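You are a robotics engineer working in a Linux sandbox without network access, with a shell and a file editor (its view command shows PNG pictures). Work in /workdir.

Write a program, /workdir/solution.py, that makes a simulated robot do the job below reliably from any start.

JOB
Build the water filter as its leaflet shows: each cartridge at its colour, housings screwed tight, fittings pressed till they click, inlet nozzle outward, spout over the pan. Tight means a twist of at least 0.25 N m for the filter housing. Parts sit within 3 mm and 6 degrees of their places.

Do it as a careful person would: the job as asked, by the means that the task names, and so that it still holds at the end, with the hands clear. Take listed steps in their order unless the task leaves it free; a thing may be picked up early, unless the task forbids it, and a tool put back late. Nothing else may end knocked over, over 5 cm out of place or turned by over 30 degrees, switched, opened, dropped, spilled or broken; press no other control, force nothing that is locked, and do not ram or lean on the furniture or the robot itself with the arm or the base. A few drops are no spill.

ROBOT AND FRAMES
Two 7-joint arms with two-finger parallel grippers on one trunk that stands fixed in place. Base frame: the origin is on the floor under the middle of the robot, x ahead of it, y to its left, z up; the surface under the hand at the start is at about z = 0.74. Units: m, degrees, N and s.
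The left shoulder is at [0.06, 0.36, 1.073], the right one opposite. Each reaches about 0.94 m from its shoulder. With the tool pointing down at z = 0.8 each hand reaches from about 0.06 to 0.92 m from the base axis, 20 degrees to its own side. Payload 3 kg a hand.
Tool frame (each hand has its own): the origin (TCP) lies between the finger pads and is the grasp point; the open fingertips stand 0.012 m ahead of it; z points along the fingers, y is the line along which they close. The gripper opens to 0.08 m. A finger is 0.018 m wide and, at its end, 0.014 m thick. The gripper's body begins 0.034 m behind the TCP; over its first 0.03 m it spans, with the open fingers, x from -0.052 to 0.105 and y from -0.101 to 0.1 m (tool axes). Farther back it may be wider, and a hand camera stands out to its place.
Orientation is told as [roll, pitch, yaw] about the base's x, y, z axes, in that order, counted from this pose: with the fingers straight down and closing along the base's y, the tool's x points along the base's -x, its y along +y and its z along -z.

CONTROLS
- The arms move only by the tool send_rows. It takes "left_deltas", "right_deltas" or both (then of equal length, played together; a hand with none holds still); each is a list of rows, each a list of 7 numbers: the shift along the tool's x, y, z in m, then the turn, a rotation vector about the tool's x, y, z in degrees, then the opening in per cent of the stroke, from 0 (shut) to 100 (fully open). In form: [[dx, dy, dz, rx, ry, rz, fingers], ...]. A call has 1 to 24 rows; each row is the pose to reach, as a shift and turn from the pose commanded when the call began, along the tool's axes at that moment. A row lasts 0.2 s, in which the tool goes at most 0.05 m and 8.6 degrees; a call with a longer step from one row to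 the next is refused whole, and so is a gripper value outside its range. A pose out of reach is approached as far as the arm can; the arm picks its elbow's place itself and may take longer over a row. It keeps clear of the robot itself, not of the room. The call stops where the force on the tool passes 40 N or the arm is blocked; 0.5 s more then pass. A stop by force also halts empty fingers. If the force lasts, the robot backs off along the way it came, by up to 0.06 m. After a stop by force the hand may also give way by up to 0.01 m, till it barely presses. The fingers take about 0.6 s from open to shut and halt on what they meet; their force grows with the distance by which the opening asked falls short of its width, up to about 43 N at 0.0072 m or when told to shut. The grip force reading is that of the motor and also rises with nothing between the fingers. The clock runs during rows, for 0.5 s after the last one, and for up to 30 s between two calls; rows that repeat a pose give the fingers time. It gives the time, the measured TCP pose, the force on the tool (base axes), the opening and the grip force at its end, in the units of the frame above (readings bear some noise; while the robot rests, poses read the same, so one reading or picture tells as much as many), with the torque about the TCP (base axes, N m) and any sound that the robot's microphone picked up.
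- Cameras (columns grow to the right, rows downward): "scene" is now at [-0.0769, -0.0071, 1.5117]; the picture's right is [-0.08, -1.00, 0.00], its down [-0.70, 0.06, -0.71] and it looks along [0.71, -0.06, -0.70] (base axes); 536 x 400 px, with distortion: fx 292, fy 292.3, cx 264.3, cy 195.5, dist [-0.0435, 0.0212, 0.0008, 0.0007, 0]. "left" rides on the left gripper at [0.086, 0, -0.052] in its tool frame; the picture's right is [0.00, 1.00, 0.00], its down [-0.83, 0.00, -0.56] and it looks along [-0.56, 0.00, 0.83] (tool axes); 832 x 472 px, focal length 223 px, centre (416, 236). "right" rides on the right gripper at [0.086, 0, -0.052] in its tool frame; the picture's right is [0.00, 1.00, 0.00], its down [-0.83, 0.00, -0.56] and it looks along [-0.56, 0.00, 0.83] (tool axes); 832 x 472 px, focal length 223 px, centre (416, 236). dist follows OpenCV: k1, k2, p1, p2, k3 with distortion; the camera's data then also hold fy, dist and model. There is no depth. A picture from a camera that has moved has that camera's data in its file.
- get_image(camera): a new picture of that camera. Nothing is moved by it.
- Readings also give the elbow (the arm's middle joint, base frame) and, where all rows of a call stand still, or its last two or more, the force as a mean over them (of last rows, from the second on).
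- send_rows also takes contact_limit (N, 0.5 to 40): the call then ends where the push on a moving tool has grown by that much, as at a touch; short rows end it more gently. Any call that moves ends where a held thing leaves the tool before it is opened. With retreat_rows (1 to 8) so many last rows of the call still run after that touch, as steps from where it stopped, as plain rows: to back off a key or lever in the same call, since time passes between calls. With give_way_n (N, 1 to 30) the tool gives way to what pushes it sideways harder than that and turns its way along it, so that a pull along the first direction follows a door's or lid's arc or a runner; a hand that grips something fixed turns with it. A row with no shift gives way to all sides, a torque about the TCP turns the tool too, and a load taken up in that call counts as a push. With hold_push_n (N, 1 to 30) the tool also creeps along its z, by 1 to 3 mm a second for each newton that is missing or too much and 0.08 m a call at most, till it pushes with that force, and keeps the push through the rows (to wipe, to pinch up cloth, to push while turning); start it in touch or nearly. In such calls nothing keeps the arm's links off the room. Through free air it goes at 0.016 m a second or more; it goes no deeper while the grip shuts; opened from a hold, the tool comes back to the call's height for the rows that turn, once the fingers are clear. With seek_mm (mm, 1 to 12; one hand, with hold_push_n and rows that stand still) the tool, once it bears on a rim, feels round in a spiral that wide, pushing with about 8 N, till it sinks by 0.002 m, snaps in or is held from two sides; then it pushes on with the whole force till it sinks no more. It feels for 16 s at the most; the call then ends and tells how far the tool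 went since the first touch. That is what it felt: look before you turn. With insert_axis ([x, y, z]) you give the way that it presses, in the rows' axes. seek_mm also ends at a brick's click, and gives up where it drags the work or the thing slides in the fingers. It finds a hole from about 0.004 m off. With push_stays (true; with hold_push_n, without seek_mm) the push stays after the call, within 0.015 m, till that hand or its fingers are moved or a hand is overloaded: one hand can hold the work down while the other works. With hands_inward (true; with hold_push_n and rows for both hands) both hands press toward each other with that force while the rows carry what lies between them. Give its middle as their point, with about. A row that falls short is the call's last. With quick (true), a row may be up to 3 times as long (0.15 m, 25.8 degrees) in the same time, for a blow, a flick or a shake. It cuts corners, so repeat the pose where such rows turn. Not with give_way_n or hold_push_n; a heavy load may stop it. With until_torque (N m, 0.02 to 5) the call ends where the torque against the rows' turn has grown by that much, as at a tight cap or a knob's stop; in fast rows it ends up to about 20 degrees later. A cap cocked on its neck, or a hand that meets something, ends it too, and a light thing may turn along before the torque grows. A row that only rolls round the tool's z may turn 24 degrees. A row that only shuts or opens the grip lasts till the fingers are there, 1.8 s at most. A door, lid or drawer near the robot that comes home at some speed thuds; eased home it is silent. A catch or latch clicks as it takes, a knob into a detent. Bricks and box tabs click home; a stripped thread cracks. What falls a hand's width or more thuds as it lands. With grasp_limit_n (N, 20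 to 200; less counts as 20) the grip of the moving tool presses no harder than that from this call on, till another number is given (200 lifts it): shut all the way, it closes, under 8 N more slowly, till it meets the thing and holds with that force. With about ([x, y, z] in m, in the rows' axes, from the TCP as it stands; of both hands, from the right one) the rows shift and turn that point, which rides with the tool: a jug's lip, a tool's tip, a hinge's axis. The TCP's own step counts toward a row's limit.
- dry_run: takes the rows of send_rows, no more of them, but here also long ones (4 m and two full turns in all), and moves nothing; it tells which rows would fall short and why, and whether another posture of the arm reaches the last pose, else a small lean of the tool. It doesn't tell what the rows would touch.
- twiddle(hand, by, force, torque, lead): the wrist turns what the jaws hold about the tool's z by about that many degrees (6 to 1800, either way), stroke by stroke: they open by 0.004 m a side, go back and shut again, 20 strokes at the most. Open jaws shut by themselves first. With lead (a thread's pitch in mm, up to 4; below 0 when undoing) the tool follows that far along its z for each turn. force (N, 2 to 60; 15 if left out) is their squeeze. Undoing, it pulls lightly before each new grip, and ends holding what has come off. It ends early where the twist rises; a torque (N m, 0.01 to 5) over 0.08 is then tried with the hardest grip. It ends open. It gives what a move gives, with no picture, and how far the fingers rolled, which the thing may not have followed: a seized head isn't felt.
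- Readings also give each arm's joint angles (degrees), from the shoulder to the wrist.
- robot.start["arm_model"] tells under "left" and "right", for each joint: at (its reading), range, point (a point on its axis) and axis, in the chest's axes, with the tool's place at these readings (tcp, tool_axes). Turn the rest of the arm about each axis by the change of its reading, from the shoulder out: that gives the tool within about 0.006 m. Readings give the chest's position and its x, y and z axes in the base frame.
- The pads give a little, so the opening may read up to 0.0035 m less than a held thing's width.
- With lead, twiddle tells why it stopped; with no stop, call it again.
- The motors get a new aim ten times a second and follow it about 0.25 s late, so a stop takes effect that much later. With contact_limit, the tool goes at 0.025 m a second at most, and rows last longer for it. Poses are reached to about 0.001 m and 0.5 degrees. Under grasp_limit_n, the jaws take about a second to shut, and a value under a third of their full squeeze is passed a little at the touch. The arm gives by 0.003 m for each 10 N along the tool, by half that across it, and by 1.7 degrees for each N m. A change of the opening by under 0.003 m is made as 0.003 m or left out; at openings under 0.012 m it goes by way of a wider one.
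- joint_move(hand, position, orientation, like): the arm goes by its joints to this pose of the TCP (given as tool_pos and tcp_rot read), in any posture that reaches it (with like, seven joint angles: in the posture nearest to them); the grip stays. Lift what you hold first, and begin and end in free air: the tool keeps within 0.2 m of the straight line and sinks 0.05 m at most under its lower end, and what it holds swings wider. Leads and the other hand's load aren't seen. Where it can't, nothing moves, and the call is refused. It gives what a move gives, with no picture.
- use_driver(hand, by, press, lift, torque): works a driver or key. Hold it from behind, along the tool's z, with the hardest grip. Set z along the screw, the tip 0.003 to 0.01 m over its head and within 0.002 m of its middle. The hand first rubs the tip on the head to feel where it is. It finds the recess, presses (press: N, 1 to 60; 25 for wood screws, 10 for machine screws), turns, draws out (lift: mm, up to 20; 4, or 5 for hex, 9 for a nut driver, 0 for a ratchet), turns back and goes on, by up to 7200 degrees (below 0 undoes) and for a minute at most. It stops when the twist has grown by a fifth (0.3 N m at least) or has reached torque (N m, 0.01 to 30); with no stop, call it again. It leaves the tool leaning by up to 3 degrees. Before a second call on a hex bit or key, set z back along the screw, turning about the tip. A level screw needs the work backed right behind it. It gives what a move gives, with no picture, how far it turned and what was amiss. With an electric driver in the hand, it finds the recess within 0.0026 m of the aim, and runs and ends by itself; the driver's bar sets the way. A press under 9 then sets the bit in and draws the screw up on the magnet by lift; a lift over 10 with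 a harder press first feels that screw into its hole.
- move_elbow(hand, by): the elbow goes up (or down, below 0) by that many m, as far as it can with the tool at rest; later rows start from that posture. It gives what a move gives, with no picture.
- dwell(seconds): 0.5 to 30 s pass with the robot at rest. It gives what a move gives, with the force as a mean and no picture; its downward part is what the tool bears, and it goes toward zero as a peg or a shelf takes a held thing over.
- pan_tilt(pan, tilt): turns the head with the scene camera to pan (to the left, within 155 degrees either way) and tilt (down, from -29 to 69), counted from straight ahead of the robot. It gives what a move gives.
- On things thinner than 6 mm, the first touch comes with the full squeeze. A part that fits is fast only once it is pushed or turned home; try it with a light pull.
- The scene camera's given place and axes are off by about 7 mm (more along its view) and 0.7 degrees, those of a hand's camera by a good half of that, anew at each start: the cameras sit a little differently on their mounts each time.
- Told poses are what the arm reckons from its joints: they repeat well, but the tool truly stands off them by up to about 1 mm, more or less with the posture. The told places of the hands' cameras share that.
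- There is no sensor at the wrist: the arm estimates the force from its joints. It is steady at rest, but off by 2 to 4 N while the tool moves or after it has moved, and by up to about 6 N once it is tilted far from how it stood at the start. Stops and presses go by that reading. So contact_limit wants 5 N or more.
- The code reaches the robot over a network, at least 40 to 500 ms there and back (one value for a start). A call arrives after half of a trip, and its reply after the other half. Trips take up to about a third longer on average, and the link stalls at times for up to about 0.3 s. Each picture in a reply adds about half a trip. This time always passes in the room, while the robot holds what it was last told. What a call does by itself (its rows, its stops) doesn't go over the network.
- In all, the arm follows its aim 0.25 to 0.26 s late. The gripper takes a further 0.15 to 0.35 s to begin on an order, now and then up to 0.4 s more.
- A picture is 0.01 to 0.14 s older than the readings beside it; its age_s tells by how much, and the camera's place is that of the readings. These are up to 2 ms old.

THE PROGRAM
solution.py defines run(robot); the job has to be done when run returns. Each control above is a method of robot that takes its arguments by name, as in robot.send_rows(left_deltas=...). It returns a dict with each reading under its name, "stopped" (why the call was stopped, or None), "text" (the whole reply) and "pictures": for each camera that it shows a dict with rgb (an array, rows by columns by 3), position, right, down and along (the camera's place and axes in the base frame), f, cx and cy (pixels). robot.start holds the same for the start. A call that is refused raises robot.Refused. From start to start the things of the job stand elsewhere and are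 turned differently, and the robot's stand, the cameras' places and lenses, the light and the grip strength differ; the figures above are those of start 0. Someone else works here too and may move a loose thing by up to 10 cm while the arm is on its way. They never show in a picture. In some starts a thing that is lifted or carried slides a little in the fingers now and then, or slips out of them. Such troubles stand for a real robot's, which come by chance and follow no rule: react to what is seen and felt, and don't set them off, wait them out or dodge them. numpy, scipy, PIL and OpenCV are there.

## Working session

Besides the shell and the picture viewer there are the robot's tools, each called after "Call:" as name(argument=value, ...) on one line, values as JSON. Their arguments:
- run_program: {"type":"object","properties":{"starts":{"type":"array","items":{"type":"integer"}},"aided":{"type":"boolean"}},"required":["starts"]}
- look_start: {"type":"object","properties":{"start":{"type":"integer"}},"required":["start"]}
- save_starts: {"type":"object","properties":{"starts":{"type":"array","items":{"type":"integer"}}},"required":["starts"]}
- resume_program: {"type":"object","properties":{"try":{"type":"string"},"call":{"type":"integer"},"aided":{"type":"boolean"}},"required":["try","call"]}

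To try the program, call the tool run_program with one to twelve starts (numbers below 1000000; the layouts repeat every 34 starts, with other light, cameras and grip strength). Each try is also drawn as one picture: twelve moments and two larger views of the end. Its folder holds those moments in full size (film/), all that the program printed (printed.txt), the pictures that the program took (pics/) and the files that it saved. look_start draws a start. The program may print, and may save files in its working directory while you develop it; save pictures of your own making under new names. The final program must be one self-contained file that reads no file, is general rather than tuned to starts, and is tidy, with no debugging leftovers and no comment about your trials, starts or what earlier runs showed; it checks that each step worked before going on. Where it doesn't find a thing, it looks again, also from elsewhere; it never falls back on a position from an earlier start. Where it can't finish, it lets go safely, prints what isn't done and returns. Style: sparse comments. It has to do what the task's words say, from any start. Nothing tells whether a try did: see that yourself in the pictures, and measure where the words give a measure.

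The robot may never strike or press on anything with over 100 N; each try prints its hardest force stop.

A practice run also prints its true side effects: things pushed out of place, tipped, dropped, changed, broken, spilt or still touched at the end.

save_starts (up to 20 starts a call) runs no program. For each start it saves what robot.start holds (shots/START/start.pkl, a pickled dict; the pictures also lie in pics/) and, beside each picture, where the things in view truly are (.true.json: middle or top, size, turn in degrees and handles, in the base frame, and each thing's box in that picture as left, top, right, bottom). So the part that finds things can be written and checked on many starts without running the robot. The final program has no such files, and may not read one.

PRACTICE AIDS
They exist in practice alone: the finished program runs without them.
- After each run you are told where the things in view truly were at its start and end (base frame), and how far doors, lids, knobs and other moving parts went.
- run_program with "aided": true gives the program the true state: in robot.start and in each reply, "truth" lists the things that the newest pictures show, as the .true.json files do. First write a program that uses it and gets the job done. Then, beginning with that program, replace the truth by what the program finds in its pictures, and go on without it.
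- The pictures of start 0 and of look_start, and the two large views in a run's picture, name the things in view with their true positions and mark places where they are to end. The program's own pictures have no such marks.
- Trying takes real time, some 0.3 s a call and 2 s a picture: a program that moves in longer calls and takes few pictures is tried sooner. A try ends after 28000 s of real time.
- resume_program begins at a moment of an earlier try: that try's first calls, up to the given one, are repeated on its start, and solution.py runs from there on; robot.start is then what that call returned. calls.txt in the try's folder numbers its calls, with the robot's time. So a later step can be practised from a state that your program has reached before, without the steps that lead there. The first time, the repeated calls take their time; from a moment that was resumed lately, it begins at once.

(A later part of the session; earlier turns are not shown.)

```bash
cd /workdir; cat src/c_vision.py
```

```text
# Seeing. Colours are told by warmth, greenness and brightness, as logarithms: their means, then their spreads.

TINTS = {'table': (0.5, -0.02, 4.2, 0.14, 0.025, 0.4), 'board': (0.54, 0.06, 4.7, 0.09, 0.025, 0.45),
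         'pale': (-0.01, 0, 5.1, 0.035, 0.015, 0.3), 'grey': (-0.03, 0, 4.3, 0.05, 0.02, 0.4),
         'white': (0.12, 0, 5.0, 0.08, 0.02, 0.35), 'black': (0.15, 0.003, 3.55, 0.19, 0.03, 0.32),
         'blue': (-0.72, 0.08, 4.3, 0.2, 0.05, 0.5), 'red': (1.25, -0.37, 4.0, 0.22, 0.07, 0.5),
         'orange': (1.1, -0.02, 4.3, 0.16, 0.05, 0.45), 'brass': (1.45, 0.36, 4.1, 0.3, 0.07, 0.7),
         'shade': (0.3, 0.015, 4.6, 0.08, 0.02, 0.3), 'metal': (0.1, 0, 4.8, 0.13, 0.03, 0.55), 'clear': (-0.08, 0.02, 4.2, 0.2, 0.04, 0.5)}
COLOUR = {name: k for k, name in enumerate([*TINTS, 'any'])}


def likelihood(tints, colour):
    warm, green, bright, *spreads = TINTS[colour]
    across = tints[..., 1] - tints[..., 0] * (green / warm)
    misses = (tints[..., 0] - warm, across, tints[..., 2] - bright)
    return (1 + sum((miss / s) ** 2 for miss, s in zip(misses, spreads)) / 5) ** -4 / float(np.prod(spreads))


def sample(image, pixels):
    flat = pixels.reshape(len(pixels), -1, 2).astype(np.float32)
    return cv2.remap(image, flat, None, cv2.INTER_LINEAR, borderMode=cv2.BORDER_REPLICATE).reshape(*pixels.shape[:-1], 3)


class View:
    """A picture of a hand camera."""

    def __init__(self, arm, picture):
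        self.arm, self.rgb, self.tool, self.gap = arm, picture['rgb'], arm.told, arm.gap
        self.lens = np.array([[picture['f'], 0, picture['cx'] - 0.5], [0, picture['f'], picture['cy'] - 0.5], [0, 0, 1]])
        self.size = np.array(self.rgb.shape[1::-1])

    @property
    def pose(self):
        return self.arm.anchor @ self.tool @ self.arm.mount

    def pixels(self, points):
        """Where points in the camera's own frame show."""
        return (points @ self.lens.T)[..., :2] / np.maximum(points[..., 2:], 1e-3)

    def project(self, points):
        return self.pixels(apply(inverse(self.pose), points))

    def hand(self):
        return moved(self.arm.anchor @ self.tool, fingers(self.gap) + PALM[:2])

    def bounds(self, corners):
        """The pixel bounds of a box, as (left, top), (right, bottom)."""
        q = apply(inverse(self.pose), corners)
        front, back = q[q[:, 2] > 0.005], q[q[:, 2] <= 0.005]
        if not len(front):
            return np.zeros((2, 2), int)
        cut = front[:, None] + (back - front[:, None]) * (front[:, None, 2:] - 0.005) / (front[:, None, 2:] - back[:, 2:])
        pixels = self.pixels(np.vstack([front, cut.reshape(-1, 3)]))
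        return np.clip([pixels.min(0), pixels.max(0) + 2], 0, self.size).astype(int)

    def render(self, solids, lo, hi):
        """Depth and colour of the solids between two pixels."""
        pose = self.pose
        grid = np.dstack(np.broadcast_arrays(np.arange(lo[0], hi[0]), np.arange(lo[1], hi[1])[:, None], 1))
        rays = grid @ (pose[:3, :3] @ np.linalg.inv(self.lens)).T
        depth, colour = np.full(grid.shape[:2], 9.0), np.full(grid.shape[:2], COLOUR['any'])
        for solid in solids:
            a, b = np.clip(self.bounds(solid.corners()), lo, hi) - lo
            if (b > a).all():
                area = np.s_[a[1]:b[1], a[0]:b[0]]
                hit = solid.cast(place(pose), rays[area])
                colour[area][hit < depth[area]] = COLOUR[solid.colour]
                depth[area] = np.minimum(depth[area], hit)
        return depth, colour


class Window:
    """Part of a view, set against what is known to be there."""

    def __init__(self, view, known, centre=None, radius=0.0):
        self.view, self.pose = view, view.pose
        self.lo, self.hi = np.zeros(2, int), view.size
        if centre is not None:
            self.lo, self.hi = view.bounds(Solid(shift(centre), [radius] * 3, '').corners())
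        self.empty = (self.hi - self.lo < 4).any()
        if self.empty:
            return
        self.smooth = cv2.GaussianBlur(view.rgb[self.lo[1]:self.hi[1], self.lo[0]:self.hi[0]].astype(np.float32), (0, 0), 0.7)
        self.depth, self.behind = view.render(known + view.hand(), self.lo, self.hi)
        self.free = ndimage.minimum_filter(self.depth, 3) + 0.003
        self.free[[0, -1]] = self.free[:, [0, -1]] = 0
        self.maps = {}

    def tints(self):
        r, g, b = np.moveaxis(np.log(self.smooth * self.view.arm.balance.astype(np.float32) + 6), -1, 0)
        return np.dstack([r - b, g - (r + b) / 2, (r + g + b) / 3])

    def evidence(self, colour):
        """From -1 to 1: how much better the colour explains each pixel than the known things do."""
        if not self.maps:
            tints = self.tints()
            each = np.array([likelihood(tints, name) for name in TINTS])
            each = np.concatenate([each, 3 * each.mean(0)[None]])
            known = ndimage.maximum_filter(np.take_along_axis(each, self.behind[None], 0)[0], 1)
            self.maps = {'tints': tints, 'known': known + 0.03 * each[-1]}
        if colour not in self.maps:
            chance = likelihood(self.maps['tints'], colour)
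            if colour in ('white', 'metal'):
                chance += 0.4 * likelihood(self.maps['tints'], 'shade')
            self.maps[colour] = np.clip(np.log(chance / self.maps['known']) / 1.5, {'metal': -0.4, 'white': -0.7}.get(colour, -1), 1)
        return self.maps[colour]

    def index(self, pixels):
        inside = np.clip(pixels - self.lo + 0.5, 0, self.hi - self.lo - 1).astype(np.int32)
        return inside[..., 1] * self.depth.shape[1] + inside[..., 0]

    def shows(self, points):
        q = apply(inverse(self.pose), points)
        return (q[..., 2] > 0.02) & (q[..., 2] < self.free.take(self.index(self.view.pixels(q))))

    def agreement(self, kind, poses):
        """For each pose of a part: the evidence summed over its pixels, and how many pixels those are."""
        relative = (inverse(self.pose) @ poses).astype(np.float32)
        eye = place(inverse(relative)).astype(np.float32)
        q = apply(relative, kind.points)
        index = self.index(self.view.pixels(q))
        area = np.maximum(eye @ kind.areas.T - (kind.areas * kind.points).sum(1), 0) * self.view.lens[0, 0] ** 2
        area *= kind.open_to[(eye @ DIRECTIONS.T).argmax(1)] * (q[..., 2] > 0.02) * (q[..., 2] < self.free.take(index))
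        area /= np.maximum(q[..., 2], 0.02) ** 3
        total = sum((self.evidence(c).take(index[:, kind.colours == c]) * area[:, kind.colours == c]).sum(1)
                    for c in np.unique(kind.colours))
        return total, area.sum(1)

    def edges(self, solids, relative, reach):
        """Visible outline points of the solids, their normals in the picture, and the offset and strength of the edge there."""
        eye = place(inverse(relative))
        step = max(0.001, norm(eye - np.mean([place(s.pose) for s in solids], 0)) / 110)
        points, along = (np.vstack(x) for x in zip(*[s.outline(eye, step) for s in solids]))
        keep = self.shows(apply(self.pose @ relative, points))
        points, along = points[keep], along[keep]
        keep = (cast(solids, eye, points - eye, 1e-4) > 0.999) & (distance(solids, points) > -1e-4)
        beside = np.cross(unit(points - eye), along) * 4e-4
        left, right = (cast(solids, eye, points + s * beside - eye) for s in (-1, 1))
        keep &= np.abs(np.minimum(left, 9) + np.minimum(right, 9) - 2) * norm(points - eye) > 2e-4
        points, along = points[keep], along[keep]
        if not len(points):
            return points, np.zeros((0, 2)), np.zeros(0), np.zeros(0)
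        pixels = self.view.pixels(apply(relative, points))
        tangent = unit(self.view.pixels(apply(relative, points + along * 1e-4)) - pixels)
        normal = tangent[:, ::-1] * (-1, 1)
        steps = np.arange(-reach - 0.75, reach + 0.8, 0.25)
        line = (pixels - self.lo)[:, None] + normal[:, None] * steps[:, None]
        profile = sum(sample(self.smooth, line + tangent[:, None] * t) for t in (-1, 0, 1)) / 3
        slope = norm(profile[:, 4:] - profile[:, :-4])
        peaks = slope[:, 1:-1] * (slope[:, 1:-1] >= np.maximum(slope[:, 2:], slope[:, :-2]))
        k, rows = (peaks * np.exp(-(steps[3:-3] / reach) ** 2 / 2)).argmax(1), np.arange(len(points))
        a, b, c = (slope[rows, k + i] for i in range(3))
        offset = steps[k + 3] + np.clip((c - a) / (8 * (2 * b - a - c) + 1e-6), -0.2, 0.2)
        contrast = peaks[rows, k] / np.clip(profile.mean((1, 2)) / 110, 0.5, 1)
        return points, normal, offset, np.clip((contrast - 3) / 15, 0, 1)


def align(pairs, relative, spread, reaches):
    """The numbers x, of about that spread, that lay outlines on edges, and the share of each outline that has an edge.

    Each pair is a window and some solids; relative(x) gives their poses in the cameras' frames.
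    """
    x, spread = np.zeros(len(spread)), np.array(spread)
    for reach in reaches:
        poses = relative(x * spread)
        slopes = np.array([relative((x + 1e-3 * e) * spread) - poses for e in np.eye(len(x))]) / 1e-3
        rows = []
        for k, (window, solids) in enumerate(pairs):
            points, normal, offset, strength = window.edges(solids, poses[k], reach)
            q, dq = apply(poses[k], points), apply(slopes[:, k], points)
            flow = (dq[..., :2] - dq[..., 2:] * q[:, :2] / q[:, 2:]) / q[:, 2:] * window.view.lens[0, 0]
            rows.append(((flow * normal).sum(2).T, offset, strength))
        J, offset, strength = (np.concatenate(column) for column in zip(*rows))
        step = np.zeros(len(x))
        for _ in range(6):
            weight = 0.4 * strength / (1 + ((offset - J @ step) * 3 / reach) ** 2)
            step = np.linalg.solve(J.T @ (J * weight[:, None]) + np.eye(len(x)), J.T @ (weight * offset) - x)
        x += step
    return x * spread, np.minimum(2 * strength, 1) * np.exp(-((offset - J @ step) / 0.8) ** 2)


def orientations(n):
    """Random turns: mostly as a part stands or lies, some quite free."""
    tilt = RANDOM.choice([0, 90, 180], n, p=[0.35, 0.6, 0.05]) + RANDOM.normal(0, 1, n) * RANDOM.choice([1, 12, 45], n)
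    roll = RANDOM.choice([0, 90, 180, 270], n) + RANDOM.normal(0, 1, n) * RANDOM.choice([1, 15], n)
    return turn(Z, RANDOM.uniform(0, 360, n)) @ turn(Y, tilt) @ turn(Z, roll)


def mismatch(kind, a, b):
    """How far apart two poses of a part are: in m, and in degrees of a turn that shows."""
    R = (inverse(a) @ b)[..., :3, :3]
    tilt = angle(R[..., 2], Z)
    if kind.ends:
        tilt = np.minimum(tilt, 180 - tilt)
    twist = angle(R[..., 0], X) if kind.turns else 0
    return norm(place(a) - place(b)), np.maximum(tilt, np.minimum(twist, 180 - twist) if kind.turns == 2 else twist)


class Sighting:
    """A pose of a part, with how well its colours fill its shape and what share of its outline lies on edges."""

    def __init__(self, search, pose, matches):
        total, self.seen = search.agreement(pose[None])[:, 0]
        self.pose, self.merit, self.matches, self.lead = pose, search.merit(pose[None])[0], matches, 1
        self.fill, self.edges = total / (self.seen + 0.05), matches.sum() / (len(matches) + 5)
        self.quality = (self.edges + min(self.fill, 0.4) / 4) * (self.merit > -0.15) * (self.seen > 0.3 * len(search.windows))


class Search:
    """Looks for one kind of part near one place, in several views."""

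    def __init__(self, kind, views, known, centre, reach, loose=True):
        self.kind, radius = kind, reach + kind.radius
        windows = [w for w in (Window(view, known, centre, radius) for view in views) if not w.empty]
        shares = np.array([w.shows(centre + DIRECTIONS[::4] * kind.radius * 0.6).mean() for w in windows])
        scales = np.array([w.view.lens[0, 0] / max(0.06, apply(inverse(w.pose), centre)[2]) for w in windows])
        chosen = [k for k in np.argsort(-shares * scales)[:7] if shares[k] > 0.1]
        self.windows, self.sizes = [windows[k] for k in chosen], norm(kind.areas).sum() / 4 * scales[chosen] ** 2
        self.supports = [s for s in known if s.distance(centre) < radius] + ROOM[:1] if loose else []
        self.probes = kind.cloud.points[::len(kind.cloud.points) // 80 + 1]

    def agreement(self, poses):
        return sum(np.array(w.agreement(self.kind, poses)) / size for w, size in zip(self.windows, self.sizes))

    def merit(self, poses):
        merit = self.agreement(poses)[0] / len(self.windows)
        if self.supports:
            gap = distance(self.supports, apply(poses, self.probes)).min(1)
            merit -= 40 * np.maximum(abs(gap - 0.0005) - 0.002, 0)
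        return merit

    def climb(self, poses, size, doubt=lambda poses: 0):
        """Better poses by trial and error, the best first."""
        merit = self.merit(poses) - doubt(poses)
        for keep, scale in ((48, 1), (32, 0.7), (20, 0.5), (12, 0.4), (8, 0.3), (6, 0.2), (6, 0.12), (6, 0.08)):
            best = np.argsort(-merit)[:keep]
            poses, merit = poses[best], merit[best]
            n = max(10, min(60, 300 // len(best)))
            parents = np.repeat(poses, n, 0)
            steps = RANDOM.normal(0, size * scale, (len(parents), 6)) * (RANDOM.random((len(parents), 6)) < 0.55)
            pivots = apply(parents, self.kind.points[RANDOM.integers(len(self.kind.points), size=(len(parents), 1))])[:, 0]
            trials = shift(steps[:, :3]) @ about(pivots, spin(steps[:, 3:] * 1.5 / self.kind.radius)) @ parents
            merits = (self.merit(trials) - doubt(trials)).reshape(-1, n)
            best, better = merits.argmax(1) + np.arange(len(poses)) * n, merits.max(1) > merit
            poses[better], merit[better] = trials[best[better]], merits.max(1)[better]
        return poses[np.argsort(-merit)]

    def refine(self, pose, spread=(0.003,) * 3 + (0.15,) * 3, axes=SAME, reaches=(3, 2.5, 2, 1.5, 1.5)):
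        """Fit the outline; the spread of the pose counts along the given axes. Each view may be a little off."""
        cameras = inverse(np.array([w.pose for w in self.windows]))
        posed = lambda x: nudge(pose, (x[:6].reshape(2, 3) @ axes[:3, :3].T).ravel())
        play = [0.0004 if len(cameras) > 1 else 1e-6] * 3 * len(cameras)
        x, matches = align([(w, self.kind.seen) for w in self.windows],
                           lambda x: cameras @ shift(x[6:].reshape(-1, 3)) @ posed(x), [*spread, *play], reaches)
        return Sighting(self, posed(x), matches)

    def rivals(self, pose):
        """The same part in the same place, but the other way round."""
        flips = [turn(axis, 180) for axis in (X, Y, Z)[:3 if self.kind.turns == 1 else 2 if self.kind.turns else 1]]
        flips = flips * (not self.kind.ends) + [turn(Z, 90)] * (self.kind.turns == 2)
        return [pose @ flip for flip in flips]

    def settled(self, pose):
        """The nearest pose in which the part stands or lies flat on what is under it."""
        pose = self.kind.levelled(pose)
        drop = cast(self.supports, apply(pose, self.probes) + Z * 0.01, -Z).min() - 0.01
        return shift(0, 0, -np.clip(drop, -0.01, 0.01)) @ pose

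    def scores(self, found, given=()):
        most = max(len(f.matches) for f in found) + 5
        return [f.merit + 1.5 * (f.matches - 0.3).sum() / most + self.kind.upright * (f.pose[2, 2] > 0.7) +
                0.08 * any(mismatch(self.kind, pose, f.pose)[1] < 25 for pose in given) for f in found]

    def best(self, starts, given=()):
        """The best fit from the given poses and from many rough ones, with its lead over any other way of lying."""
        if not self.windows:
            return None
        picks = list(given)
        for pose in self.climb(starts, min(0.006, self.kind.radius / 4)) if len(starts) else ():
            if all(np.any(np.array(mismatch(self.kind, pose, other)) > (0.003, 15)) for other in picks):
                picks.append(pose)
        found = [self.refine(pose) for pose in picks[:len(given) + 3]]
        leader = lambda: found[np.argmax(self.scores(found, given))]
        if leader().edges < 0.22:
            return leader()
        found.append(self.refine(self.settled(leader().pose)))
        for rival in self.rivals(leader().pose):
            found += [self.refine(pose) for pose in (rival, self.climb(rival[None], 0.003)[0])]
        if leader().edges < 0.5:
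            found.append(self.refine(self.climb(leader().pose @ spin(RANDOM.normal(0, 0.3, (300, 3))), 0.003)[0]))
        for step in (X, -X, Y, -Y) if leader().edges < 0.65 else ():
            found.append(self.refine(self.settled(leader().pose @ shift(step * min(0.003, self.kind.radius / 10)))))
        best, scores = leader(), self.scores(found, given)
        others = [score for score, f in zip(scores, found) if mismatch(self.kind, best.pose, f.pose)[1] > 30]
        best.lead = max(scores) - max(others + [max(scores) - 1])
        return best

    def around(self, seed):
        """Rough poses that put some point of the key colour at the seed."""
        points = self.kind.points[self.kind.colours == self.kind.key]
        n = 1500 if self.kind.radius < 0.03 else 3000
        points = points[RANDOM.integers(len(points), size=(n, 2))].mean(1)
        return shift(seed + RANDOM.normal(0, 0.002, (n, 3))) @ orientations(n) @ shift(-points)


def hot_spots(windows, colour, grid, count):
    """Places on a grid where most views show an unexplained colour."""
    total, seen = np.zeros((2, *grid.shape[:3]), np.float32)
    for window in windows:
        q = apply(inverse(window.pose).astype(np.float32), grid)
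        index = window.index(window.view.pixels(q))
        shown = (q[..., 2] > 0.02) & (q[..., 2] < window.free.take(index))
        total += shown * window.evidence(colour).take(index)
        seen += shown
    heat = ndimage.gaussian_filter(np.maximum(total / (seen + 1) - 0.2, 0), 1)
    peaks = (heat == ndimage.maximum_filter(heat, 7)) & (heat > 0.015)
    return grid[peaks][np.argsort(-heat[peaks])[:count]]


def lattice(xs, ys, zs, step):
    axes = [np.arange(lo, hi + 1e-6, step) for lo, hi in (xs, ys, zs)]
    return np.stack(np.meshgrid(*axes, indexing='ij'), -1).astype(np.float32)


def find_base(views):
    """Where the filter's base stands, roughly, by matching its plan with the views laid flat; and how well it matches."""
    ground = lattice((0.25, 1.05), (-0.6, 0.6), (0.782, 0.782), 0.002)[:, :, 0]
    total, count = 0, 1e-3
    for view in views:
        window, points = Window(view, []), apply(view.arm.anchor, ground)
        shown = window.shows(points)[..., None]
        total, count = total + shown * sample(window.tints(), view.project(points)), count + shown
    flat = (np.where(count > 0.5, total / count, TINTS['table'][:3]) * (1, 1, 0.4)).astype(np.float32)
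    solids, found = BOARD[:1] + SLAB[1:] + SOCKETS + MOUNTS + LABELS, []
    above = lattice((-0.09, 0.09), (-0.2, 0.2), (1, 1), 0.002)[:, :, 0]
    for yaw in range(-20, 21, 2):
        top = np.argmin([s.moved(turn(Z, yaw)).cast(above, -Z) for s in solids], 0)
        plan = np.array([TINTS[s.colour][:3] for s in solids])[top] * (1, 1, 0.4)
        _, match, _, (column, row) = cv2.minMaxLoc(cv2.matchTemplate(flat, plan.astype(np.float32), cv2.TM_CCOEFF_NORMED))
        found.append((shift(*(ground[row, column] - above[0, 0])[:2], 0) @ turn(Z, yaw), match))
    return max(found, key=lambda f: f[1])


def calibrate(arm, views):
    """Set the camera's mount, its colour balance and the arm's anchor from views of the finger pads and of the base.

    It gives the share of their outlines that lie on edges.
    """
    still = copy.copy(views[0])
    still.hand, still.rgb = list, np.mean([view.rgb for view in views], 0)
    grip = Kind('pads', pads(still.gap))
    rest = still.tool @ shift(0, 0, grip.middle)
    found = arm.anchor @ rest
    still.rgb *= 34 / np.percentile(Window(still, [], place(found), grip.radius).smooth, 1, axis=(0, 1))
    search = Search(grip, [still], [], place(found), 0.02, loose=False)
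    for size in (0.005, 0.002, 0.0007):
        trials = found @ shift(RANDOM.normal(0, size, (1500, 3)))
        found = trials[search.merit(trials).argmax()]
    mount = arm.mount = shift(0, 0, grip.middle) @ inverse(found) @ still.pose

    base = find_base(views)[0]
    arm.anchor = inverse(base)
    pairs = [(Window(still, []), grip.solids)] * 4 + [(Window(v, SLAB + MOUNTS), SOCKETS + LABELS) for v in views]
    tools = inverse(np.array([window.view.tool for window, _ in pairs]))
    mounted = lambda x: shift(x[:3]) @ spin(x[3:6]) @ mount
    stood = lambda x: base @ shift(x[6:9]) @ spin(Z * x[9])
    things = lambda x: np.array([rest] * 4 + [stood(x) @ shift(play) for play in x[10:].reshape(-1, 3)])
    spread = [0.002] * 3 + [0.012] * 3 + [0.005] * 3 + [0.02] + [0.0002] * 3 * len(views)
    x, edges = align(pairs, lambda x: inverse(mounted(x)) @ tools @ things(x), spread, (6, 5, 4, 3, 3, 2, 2, 1.5, 1.5))
    arm.mount, arm.anchor = mounted(x), inverse(stood(x))

    bare = lattice((-0.035, -0.012), (-0.07, 0.15), (0.785, 0.785), 0.005).reshape(-1, 3)
    pale = np.vstack([sample(w.smooth, w.view.project(bare))[w.shows(bare)] for w, _ in pairs[4:]])
    arm.balance = 1 / np.median(pale / pale.mean(1, keepdims=True), 0)
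    return edges.mean()
```

```bash
cd /workdir; cat src/d_arm.py src/e_bench.py src/f_plan.py
```

```text
# The arms.

DOWN = frame(np.diag([-1.0, 1.0, -1.0]))
EASY = np.radians([0, 20, 0, 100, 0, 60, -45])
PALM_CLOUD = Cloud(PALM, 0.01)
FINGER_CLOUD = Cloud(fingers(0)[4:], 0.004)


class Trouble(Exception):
    """A step didn't go as it should."""


def hand_clearance(poses, gaps, obstacles, cap=0.02):
    """Room round the hand at each pose; its body counts as 2 mm thicker than it is."""
    room = PALM_CLOUD.clearance(poses, obstacles, cap + 0.002) - 0.002
    free = room > min(cap, 0) - 0.002
    out = np.broadcast_to(shift(np.multiply.outer(gaps, Y / 2)), poses.shape)[free]
    sides = np.array([poses[free] @ out, poses[free] @ turn(Z, 180) @ out])
    room[free] = np.minimum(room[free], FINGER_CLOUD.clearance(sides, obstacles, cap).reshape(2, -1).min(0))
    return room


class Arm:
    """One arm. Its anchor turns the poses it tells into the frame of the filter's base; its mount is the camera's pose on the tool."""

    def __init__(self, robot, side):
        self.robot, self.side, self.sign = robot, side, 1 if side == 'left' else -1
        model, picture = robot.start['arm_model'][side], robot.start['pictures'][side]
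        chest = frame(np.array(robot.start['chest axes']).T, robot.start['chest position'])
        self.zero, self.limits = np.radians(model['at']), np.radians(model['range']).T
        self.limits[0, 3] = np.radians(30)
        self.pivots, self.axes = apply(chest, model['point']), unit(np.array(model['axis']) @ chest[:3, :3].T)
        self.tool = chest @ frame(np.array(model['tool_axes']).T, model['tcp'])
        self.read(robot.start)
        u, _, v = np.linalg.svd(np.c_[picture['right'], picture['down'], picture['along']])
        self.anchor, self.mount, self.balance = SAME, inverse(self.told) @ frame(u @ v, picture['position']), np.ones(3)
        self.aim, self.opening, self.load, self.clicks = self.told, self.gap, None, 0

    @property
    def pose(self):
        return self.anchor @ self.told

    def read(self, reply):
        get = lambda name: np.array(reply[f'{self.side}_{name}'])
        self.told = frame(Rotation.from_euler('xyz', get('tcp_rot'), degrees=True).as_matrix(), get('tool_pos')) @ DOWN
        self.gap, self.q = float(get('finger_gap')), np.radians(get('joint angles'))
        self.stopped, self.text = reply['stopped'], reply['text']

    def chain(self, q):
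        """Tool poses, and each joint's pivot and axis, for rows of joint angles."""
        T, pivots, axes = self.anchor, [], []
        for pivot, axis, change in zip(self.pivots, self.axes, (q - self.zero).T):
            K = np.cross(np.eye(3), axis)
            R = np.eye(3) + np.sin(change)[:, None, None] * K + (1 - np.cos(change))[:, None, None] * (K @ K)
            T = T @ frame(R, pivot - R @ pivot)
            pivots.append(T[:, :3, :3] @ pivot + place(T))
            axes.append(T[:, :3, :3] @ axis)
        return T @ self.tool, np.stack(pivots, 1), np.stack(axes, 1)

    def strain(self, q, easy=EASY):
        """How awkward postures are, and the slope of that."""
        weight = np.array([0.15, 0.1, 0.4, 0.1, 0.1, 0.1, 0.02])
        over = q - np.clip(q, self.limits[0] + 0.45, self.limits[1] - 0.45)
        return (weight * (q - easy) ** 2 + 6 * over ** 2).sum(-1), 2 * weight * (q - easy) + 12 * over

    def converge(self, goals, q, easy=None):
        """Joint angles for the goals, going on from q and drawn toward an easy posture; NaN where there are none."""
        q = np.array(np.broadcast_to(q, (len(goals), 7)))
        for k in range(15 if easy is None else 40):
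            tool, pivots, axes = self.chain(q)
            error = np.c_[place(goals) - place(tool), 0.3 * rotvec(goals @ inverse(tool))]
            J = np.concatenate([np.cross(axes, place(tool)[:, None] - pivots), 0.3 * axes], 2)
            pull = -0.25 * self.strain(q, easy)[1] if k < 30 and easy is not None else 0 * q
            rest = error - (pull[:, None] @ J)[:, 0]
            step = pull + (J @ np.linalg.solve(J.swapaxes(1, 2) @ J + 2e-4 * np.eye(6), rest[..., None]))[..., 0]
            step /= np.maximum(1, abs(step).max(1, keepdims=True) / 0.35)
            q = np.clip(q + step, *self.limits + [[0.1], [-0.1]])
        return np.where(norm(error)[:, None] < 0.001, q, np.nan)

    def balls(self, q):
        """Middles and radii of balls that cover the forearm and the wrist."""
        _, pivots, axes = self.chain(q)
        wrist, (forearm, across, down) = pivots[:, 5], -self.sign * axes[:, 4:].swapaxes(0, 1)
        wrist = wrist + across * ((pivots[:, 6] - wrist) * across).sum(1, keepdims=True)
        head = pivots[:, 6] + down * ((wrist - pivots[:, 6]) * down).sum(1, keepdims=True)
        balls = [(pivots[:, 3], 0.11), *[(head + down * t, 0.047) for t in (-0.04, 0, 0.03)], ((head + wrist) / 2, 0.052),
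                 *[(wrist + across * t, 0.054) for t in (-0.015, 0.02, 0.055, 0.085)],
                 *[(wrist - forearm * t + across * side, r) for t, side, r in
                   ((0.05, 0.083, 0.05), (0.1, 0.075, 0.048), (0.15, 0.055, 0.05), (0.2, 0.015, 0.064), (0.25, 0, 0.064), (0.31, 0, 0.07))]]
        return np.stack([middle for middle, _ in balls], 1), np.array([radius for _, radius in balls])

    def link_clearance(self, q, obstacles):
        middles, radii = self.balls(q)
        return (distance(obstacles, middles) - radii).min(1)

    def postures(self, goals, obstacles):
        """The easiest posture for each goal and its cost, which is infinite where there is none."""
        seeds = np.radians([[0, 20, 0, 100, j5, 60, j7] for j5, j7 in ((0, -45), (60, -160), (-60, 70), (60, 70), (-60, -160))])
        best, least, left = np.zeros((len(goals), 7)), np.full(len(goals), np.inf), np.arange(len(goals))
        for elbow in (0, -1, 1):
            easy = EASY + np.eye(7)[2] * elbow
            q = self.converge(np.repeat(goals[left], len(seeds), 0), np.tile(seeds, (len(left), 1)), easy)
            found, q = np.isfinite(q[:, 0]), np.nan_to_num(q)
            room = self.link_clearance(q, obstacles)
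            cost = np.where(found & (room > 0.003), self.strain(q)[0] + np.clip(1 - room / 0.02, 0, 1), np.inf)
            k = cost.reshape(len(left), -1).argmin(1) + np.arange(len(left)) * len(seeds)
            best[left], least[left] = q[k], cost[k]
            left = left[np.isinf(cost[k]) & found.reshape(len(left), -1).any(1)]
            if not len(left):
                break
        return best, least

    def clearance(self, poses, obstacles, cap=0.02):
        room = hand_clearance(poses, max(self.gap, self.opening), obstacles, cap)
        if self.load:
            room = np.minimum(room, self.load.kind.cloud.clearance(poses @ self.load.pose, obstacles, cap))
        return room

    def call(self, control, aim=None, **arguments):
        """Use a control and keep track of the commanded pose, of clicks and of the load; True if the arm got there."""
        try:
            self.read(getattr(self.robot, control)(**arguments))
        except self.robot.Refused as refusal:
            raise Trouble(f'{control} was refused: {refusal}')
        arrived = not self.stopped and 'out of reach' not in self.text
        self.aim = aim if arrived and aim is not None else self.told
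        self.clicks += any(line.startswith('heard') and ('snap' in line or 'click' in line) for line in self.text.splitlines())
        if self.load and 'left the tool' in (self.stopped or ''):
            self.let_go().lose()
            raise Trouble('the part slipped out of the fingers')
        return arrived

    def let_go(self):
        part, self.load = self.load, None
        part.pose, part.held = self.pose @ part.pose, False
        return part

    def slide(self, goal, step=0.02, **options):
        """Go straight to the goal, by that far a row; True if nothing stopped the arm."""
        start, goal = self.aim, inverse(self.anchor) @ goal
        n = int(max(norm(place(goal) - place(start)) / step, norm(rotvec(goal @ inverse(start))) / 0.1)) + 1
        for poses in np.array_split(between(start, goal, np.arange(1, n + 1) / n), (n + 23) // 24):
            steps = inverse(self.aim) @ poses
            rows = np.c_[place(steps), np.degrees(rotvec(steps)), np.full(len(steps), min(100, self.opening / 0.0008))]
            if not self.call('send_rows', poses[-1], **{self.side + '_deltas': rows.tolist()}, **options):
                return False
        return True

    def glide(self, goal, step=0.02, **options):
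        if not self.slide(goal, step, **options):
            raise Trouble(f'the arm was stopped on its way: {self.stopped}')

    def lower(self, goal, force):
        """Go down toward the goal, and past it, till the push reaches the force; how far above the goal that is."""
        end = lifted(goal, -0.005 - force * 0.00035)
        self.slide(end, max(0.0008, norm(place(end) - place(self.anchor @ self.aim)) / 23.5), contact_limit=force)
        return self.pose[2, 3] - goal[2, 3]

    def grip(self, opening):
        self.opening = opening
        self.slide(self.anchor @ self.aim)

    def look(self):
        self.call('dwell', self.aim, seconds=0.5)
        return View(self, self.robot.get_image(camera=self.side)['pictures'][self.side])

    def way_out(self, pose, obstacles):
        """The way up from a pose that has the most room, per unit of height, and how high it stays free."""
        rises = np.arange(0, 0.3, 0.008)
        ways = np.array([Z, Z - X * 0.4, Z - X, Z + Y * 0.5, Z - Y * 0.5, Z - X * 0.7 + Y, Z - X * 0.7 - Y, Z + X * 0.4])
        rooms = []
        for way in ways:
            rooms.append(self.clearance(shift(np.outer(rises, way)) @ pose, obstacles, 0.008))
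            if rooms[-1].min() >= min(0.006, rooms[-1][0] - 0.001):
                return way, np.inf
        k = np.argmax([room[1:].min() for room in rooms])
        tight = rooms[k] < min(0.0005, rooms[k][0] - 0.001)
        return ways[k], pose[2, 3] + rises[tight][0] - 0.008 if tight.any() else np.inf

    def route(self, goal, q, obstacles, least):
        """Poses and postures that lead to the goal through free air, above the least height but no higher than need be.

        The first and the last leg are straight; the joints turn evenly in those between.
        """
        ends, postures = np.array([self.pose, goal]), np.array([self.q, q])
        ways, ceilings = (np.array(x) for x in zip(*[self.way_out(end, obstacles) for end in ends]))
        tight = min(0.008, self.link_clearance(postures, obstacles).min() - 0.005)
        heights = sorted([0, *np.arange(0.8, 1.07, 0.02), 1.1, 1.15], key=lambda height: (height < least, abs(height - least)))
        for back, height in [(0, h) for h in heights] + list(itertools.product((0.1, 0.2, 0.3), (0.96, 1.02, 1.08, 1.15))):
            raised = shift(ways * np.maximum(np.minimum(height, ceilings) - ends[:, 2, 3], 0)[:, None]) @ ends
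            over = self.converge(raised, postures)
            if np.isnan(over).any():
                raised = shift(-0.4 * np.maximum(raised[:, 2, 3] - ends[:, 2, 3], 0)[:, None] * X) @ raised
                over = self.converge(raised, postures)
                legs = np.vstack([between(a, b, np.linspace(0.1, 1, 20)) for a, b in zip(ends, raised)])
                if np.isnan(over).any() or self.clearance(legs, obstacles).min() < 0.004:
                    continue
            drawn = self.converge(shift(-np.clip(raised[:, 0, 3] + 0.2, 0, back)[:, None] * X) @ raised, over)
            stops = np.array([over[0], *drawn[np.isfinite(drawn[:, 0]) & (back > 0)], over[1]])
            path = np.vstack([np.linspace(a, b, int(abs(b - a).max() / 0.025) + 2) for a, b in zip(stops, stops[1:])])
            poses = self.chain(path)[0]
            near = norm(place(poses)[:, None] - place(raised)) + 0.1 * norm(rotvec(poses[:, None] @ inverse(raised)))
            if self.link_clearance(path, obstacles).min() > tight and \
                    (self.clearance(poses, obstacles) >= np.minimum(0.004 + 0.3 * near.min(1), 0.014)).all():
                return raised, stops
        raise Trouble('there is no free way')

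    def fly(self, goal, q, obstacles, least=0.0):
        """Go to the place from which a straight leg leads down to the goal."""
        raised, stops = self.route(goal, q, obstacles, least)
        if norm(place(raised[0]) - place(self.pose)) > 0.002:
            self.glide(raised[0])
        path = [p for a, b in zip(stops, stops[1:]) if abs(b - a).max() > 0.02
                for p in np.linspace(a, b, int(abs(b - a).max() / 1.2) + 2)[1:]] or stops[-1:]
        for pose, like in zip([*self.chain(np.array(path))[0][:-1], raised[1]], path):
            told = inverse(self.anchor) @ pose
            orientation = Rotation.from_matrix((told @ DOWN)[:3, :3]).as_euler('xyz', degrees=True)
            if not self.call('joint_move', told, hand=self.side, position=place(told).tolist(),
                             orientation=orientation.tolist(), like=np.degrees(like).tolist()):
                raise Trouble(f'the arm was stopped on its way: {self.stopped}')

    def travel(self, goal, q, obstacles):
        self.fly(goal, q, obstacles)
        if norm(place(goal) - place(self.pose)) > 0.002:
            self.glide(goal)

    def reach(self, goals, costs, obstacles):
        """Go to the cheapest of the goals that the arm can get to; which one that is."""
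        q, strain = self.postures(goals, obstacles) if len(goals) else (None, 0)
        totals = costs + 0.5 * strain
        if not np.isfinite(totals).any():
            raise Trouble('the place is out of reach')
        k = totals.argmin()
        self.travel(goals[k], q[k], obstacles)
        return k

    def solids(self):
        """The arm, roughly, as an obstacle for the other one."""
        pivots = self.chain(self.q[None])[1][0] * 1e3
        joints = [pivots[0], pivots[3], pivots[5], pivots[6]]
        return moved(self.pose, PALM + fingers(self.gap)) + [rod(a, b, 150, 'any') for a, b in zip(joints, joints[1:])]


# What is on the bench, and finding it.

LARGE = [CARTRIDGES[2], HOUSING, CARTRIDGES[1], CARTRIDGES[0], SPOUT]
SMALL = [RING, COLLAR, PAN, KNOB, LINK, GRID, ELBOW, SIEVE, VALVE, STOPPER]


class Part:
    """One part: its pose is None while it is missing, and counts from the tool while it is held.

    last is where it went missing, and failed the tool poses with which it couldn't be taken.
    """

    def __init__(self, kind):
        self.kind, self.pose, self.last, self.held, self.fitted, self.failed = kind, None, None, False, False, []

    def lose(self):
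        self.pose, self.last = None, self.pose


class Bench:
    def __init__(self):
        self.parts = [Part(kind) for kind in LARGE + SMALL for _ in range({HOUSING: 3, RING: 3, LINK: 2}.get(kind, 1))]

    def known(self, *without):
        placed = [p for p in self.parts if p.pose is not None and not p.held and p not in without]
        return FIXED + [solid for p in placed for solid in moved(p.pose, p.kind.solids)]

    def missing(self, kind=None):
        return [p for p in self.parts if p.pose is None and kind in (None, p.kind)]

    def taken(self, point):
        """Whether a point lies in or right at a known part, its hollows included."""
        parts = self.known()[len(FIXED):]
        return distance(ROOM[1:] + [Solid(s.pose, s.half, '', s.is_round) for s in parts], point) < 0.002

    def sweep(self, kind, views, area, tries, least):
        """Look for the missing parts of one kind: on their stands, and wherever their colour shows in the area."""
        grid = lattice(*area, (0.744, 0.79 + min(kind.radius, 0.07)), 0.004)
        for home in kind.homes:
            if self.missing(kind) and not self.taken(apply(home, kind.points[0])):
                found = Search(kind, views, self.known(), place(home), 0.01).best([], [home])
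                if found and found.edges > 0.38 and found.seen > 0.5 and mismatch(kind, home, found.pose)[0] < 0.006:
                    self.missing(kind)[0].pose = found.pose
        if not self.missing(kind):
            return
        for spot in hot_spots([Window(view, self.known()) for view in views], kind.key, grid, 40):
            if self.missing(kind) and tries >= 0 and not self.taken(spot):
                search = Search(kind, views, self.known(), spot, kind.radius)
                found = search.best(search.around(spot))
                if found and found.quality > least and not self.taken(place(found.pose)):
                    self.missing(kind)[0].pose = found.pose
                else:
                    tries -= 1

    def take_stock(self, views, area=((-0.3, 0.24), (-0.46, 0.56))):
        for kinds, tries, least in ((LARGE, 1, 0.55), (LARGE, 2, 0.48), (SMALL, 2, 0.6), (SMALL, 3, 0.54), (LARGE + SMALL, 6, 0.46)):
            for kind in kinds:
                if self.missing(kind):
                    self.sweep(kind, views, area, tries, least)


# Choosing where to look from, and how to take a part so that it can be put where it has to go.


def viewpoints(arm, centre, size, obstacles, others=(), near=0.115):
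    """Tool poses from which the camera sees a thing well, and from another side than the other eyes; with their costs."""
    sides = [Z] + [(turn(Z, a) @ turn(Y, t))[:3, 2] for t in (20, 38, 55) for a in range(0, 360, 30)]
    eyes = np.array([centre + side * (near + size) * k for side in sides for k in (1, 1.3, 1.7, 2.2)])
    probes = centre + DIRECTIONS[:100:5] * size * 0.6
    probes = probes[distance(obstacles, probes) > 0] if (distance(obstacles, probes) > 0).any() else probes
    costs = 6 * (cast(obstacles, eyes[:, None], probes - eyes[:, None]) < 0.98).mean(1) + 2 * np.log(norm(eyes - centre))
    for other in others:
        costs += 3 * np.clip(1 - angle(eyes - centre, other - centre) / 55, 0, 1)
    turns = np.array([turn(Z, yaw) @ turn(Y, pitch) @ DOWN for yaw in range(0, 360, 30) for pitch in (0, 28)])
    tools = (shift(eyes)[:, None] @ turns @ shift(-place(arm.mount))).reshape(-1, 4, 4)
    costs = np.repeat(costs, len(turns)) + 0.3 * (1 + tools[:, 2, 2] > 0.01)
    local = apply(inverse(tools), probes)
    q = apply(inverse(arm.mount), local)
    hidden = cast(fingers(arm.gap) + PALM[:2], place(arm.mount), local - place(arm.mount)) < 1
    costs += 6 * (hidden | (abs(q[..., :2]) > q[..., 2:] * (1.3, 0.8)).any(-1)).mean(1)
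    costs += 2 * norm(place(tools) - place(arm.pose)) + 0.35 * norm(rotvec(tools @ inverse(arm.pose)))
    best = np.argsort(costs)[:500]
    best = best[arm.clearance(tools[best], obstacles) > 0.018]
    return tools[best], costs[best]


def comfort(rise):
    """The cost of a tool's lean, from how much its fingers point up: none straight down, and infinite from below."""
    lean = np.degrees(np.arccos(np.clip(-rise, -1, 1)))
    return np.where(lean < 92, (lean / 60) ** 2, np.inf)


def pad_depth(points):
    """How far points in the tool's frame lie inside the edges of the pads."""
    return np.minimum(0.009 - abs(points[..., 0]), np.minimum(points[..., 2] + 0.006, 0.012 - points[..., 2]))


def holds(grips, pose, lean):
    """Families of tool poses, in a part's frame, that put the pads on its grips and differ in place only; with costs."""
    up = pose[2, :3]
    level = unit(np.cross(Z, up) + 1e-6 * X)
    for line, width, axis in grips:
        across = [axis, -axis] if axis is not None else turn(Z, np.arange(0, 360, 15))[:, :3, :3] @ level
        length, along = norm(line[1] - line[0]), unit(line[1] - line[0])
        points = np.linspace(*line, int(length / 0.001) + 1)
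        places = line.mean(0) + along * np.linspace(-1, 1, 23 if length > 0.005 else 29)[:, None] * (length / 2 + 0.012)
        for y in (y for y in across if abs(up @ y) < 0.6):
            aside = np.cross(y, along)
            tcps = (places[:, None] + aside * np.arange(-0.008, 0.009, 0.002)[:, None]).reshape(-1, 3)
            for R in turn(y, np.arange(0, 360, 15 if abs(up[2]) > 0.8 else 7.5))[:, :3, :3] @ np.c_[aside, y, along]:
                if -up @ R[:, 2] > np.cos(np.radians(lean)):
                    depth = pad_depth((points - tcps[:, None]) @ R)
                    span = np.clip(depth / 0.002, 0, 1).sum(1) * 0.001
                    costs = 2 * np.clip(1 - span / min(length + 0.001, 0.013), 0, 1) + 2 * abs(up @ y)
                    costs += 2 * np.clip(1 - depth.max(1) / 0.007, 0, 1) ** 2 + 20 * abs((tcps - line[0]) @ aside)
                    costs += 15 * norm(np.cross(tcps, up)) + 15 * np.maximum(tcps @ up, 0)
                    fit = (depth.max(1) > min(0.0022, length / 5)) & (span > (0.0045 if length > 0.005 else 0))
                    if fit.any():
                        yield frame(R, tcps[fit]), costs[fit], width, line.mean(0)


def room_cost(room):
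    return np.where(room > 0.0003, 1.5 * np.clip(1 - room / 0.003, 0, 1) ** 2 + 0.4 * np.clip(1 - room / 0.008, 0, 1), np.inf)


def way_in(tools, gaps, obstacles, heights=(0, 0.007, 0.018, 0.035, 0.06)):
    """The least room round the open hand on its way straight down to each pose."""
    room = np.full(len(tools), 0.008)
    for height in heights:
        free = room > 0
        room[free] = np.minimum(room[free], hand_clearance(lifted(tools[free], height), gaps[free], obstacles, 0.008))
    return room


def leading(groups, costs, count):
    """The cheapest few of each group, by index."""
    order = np.lexsort((costs, groups))
    rank = np.arange(len(order)) - np.searchsorted(groups[order], groups[order])
    return order[(rank < count) & np.isfinite(costs[order])]


class Plan:
    """An arm, its tool's pose on the part before and after closing, the width and the opening there, and where the part goes."""

    def __init__(self, cost, arm, tool, closed, width, gap, target, posture):
        self.cost, self.arm, self.tool, self.closed, self.width, self.gap = cost, arm, tool, closed, width, gap
        self.target, self.posture = target, posture


class Planner:
    """Plans for one part as it lies now, up to some lean of the tool. Rough ones may take it endwise or askew."""

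    def __init__(self, part, obstacles, lean=92, rough=False):
        self.kind, self.pose, self.obstacles = part.kind, part.pose, obstacles
        own, families = moved(part.pose, part.kind.solids), []
        for tools, costs, width, middle in holds(part.kind.grips + part.kind.tips * rough, part.pose, lean):
            for skew in (0, -15, 15, -30, 30) if rough and abs(part.pose[2, 2]) < 0.8 and self.kind.radius < 0.04 else (0,):
                families.append((about(middle, turn(part.pose[2, :3], skew)) @ tools, tools, costs + abs(skew) / 20, costs * 0 + width))
        self.costs = np.zeros(0)
        if not families:
            return
        middles = np.array([frame(tools[0, :3, :3], place(tools).mean(0)) for tools, *_ in families])
        likely = PALM_CLOUD.clearance(part.pose @ middles, obstacles, -0.009 - part.kind.radius / 3) > -0.0091 - part.kind.radius / 3
        families = [family for family, keep in zip(families, likely) if keep] or families[:1]
        tools, closed, costs, widths = (np.concatenate(column) for column in zip(*families))
        family = np.repeat(np.arange(len(families)), [len(f[0]) for f in families])
        for failed in part.failed:
            costs += 1.5 * (norm(rotvec(part.pose @ tools @ inverse(failed))) < 0.3)
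        k = np.flatnonzero(hand_clearance(part.pose @ tools, widths + 0.005, obstacles, 0.001) > 0.0003)
        k = k[hand_clearance(closed[k], widths[k] + 0.0005, part.kind.solids, 0.001) > -0.0003]
        k = k[leading(family[k], costs[k] + RANDOM.uniform(0, 0.4, len(k)), 8 if rough else 20)]
        gaps = np.minimum(0.08, widths[k] + np.array([0.024, 0.016, 0.01, 0.006])[:, None])
        totals = np.array([cost + room_cost(way_in(part.pose @ tools[k], gap, obstacles + own))
                           for gap, cost in zip(gaps, (0.1, 0, 0.25, 0.7))])
        self.tools, self.closed, self.widths, self.family = tools[k], closed[k], widths[k], family[k]
        self.costs, self.gaps = totals.min(0) + costs[k] + comfort((part.pose @ tools[k])[:, 2, 2]), gaps[totals.argmin(0), np.arange(len(k))]

    def best(self, targets, extra, arms, lean=1.0):
        """The cheapest plan that brings the part to one of the targets, or None. The lean at the target is weighted."""
        if not len(targets) or not len(self.costs):
            return None
        bounds = self.costs[:, None] + lean * comfort(targets[:, 2, :3] @ self.closed[:, :3, 2].T).T + extra
        order = np.argsort(bounds + RANDOM.uniform(0, 0.3, bounds.shape), None)[:np.isfinite(bounds).sum()]
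        plans, tried = [], set()
        for first in range(0, min(len(order), 20000), 1000):
            k, t = np.unravel_index(order[first:first + 1000], bounds.shape)
            if plans and min(plan.cost for plan in plans) < bounds[k, t].min() + 2:
                break
            room = way_in(targets[t] @ self.closed[k], np.minimum(0.08, self.widths[k] + 0.007), self.obstacles)
            costs, pairs = bounds[k, t] + room_cost(room), self.family[k] * len(targets) + t
            best = sorted((n for n in leading(pairs, costs, 1) if pairs[n] not in tried), key=costs.__getitem__)[:60]
            tried.update(pairs[best])
            plans += self.reachable(costs[best], k[best], targets[t[best]], arms) if best else []
        return min(plans, key=lambda plan: plan.cost, default=None)

    def reachable(self, costs, chosen, targets, arms):
        plans = []
        ends = np.stack([self.pose @ self.tools[chosen], targets @ self.closed[chosen]], 1).reshape(-1, 4, 4)
        for arm, bias in arms:
            q, strain = arm.postures(ends, self.obstacles)
            above = arm.converge(lifted(ends, 0.04), np.nan_to_num(q)).reshape(-1, 2, 7)
            totals = costs + bias + 0.5 * strain.reshape(-1, 2).sum(1) + 0.15 * np.ptp(above, axis=1).max(1)
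            plans += [Plan(total, arm, self.tools[k], self.closed[k], self.widths[k], self.gaps[k], target, postures[0])
                      for total, k, target, postures in zip(totals, chosen, targets, above) if np.isfinite(total)]
        return plans
```

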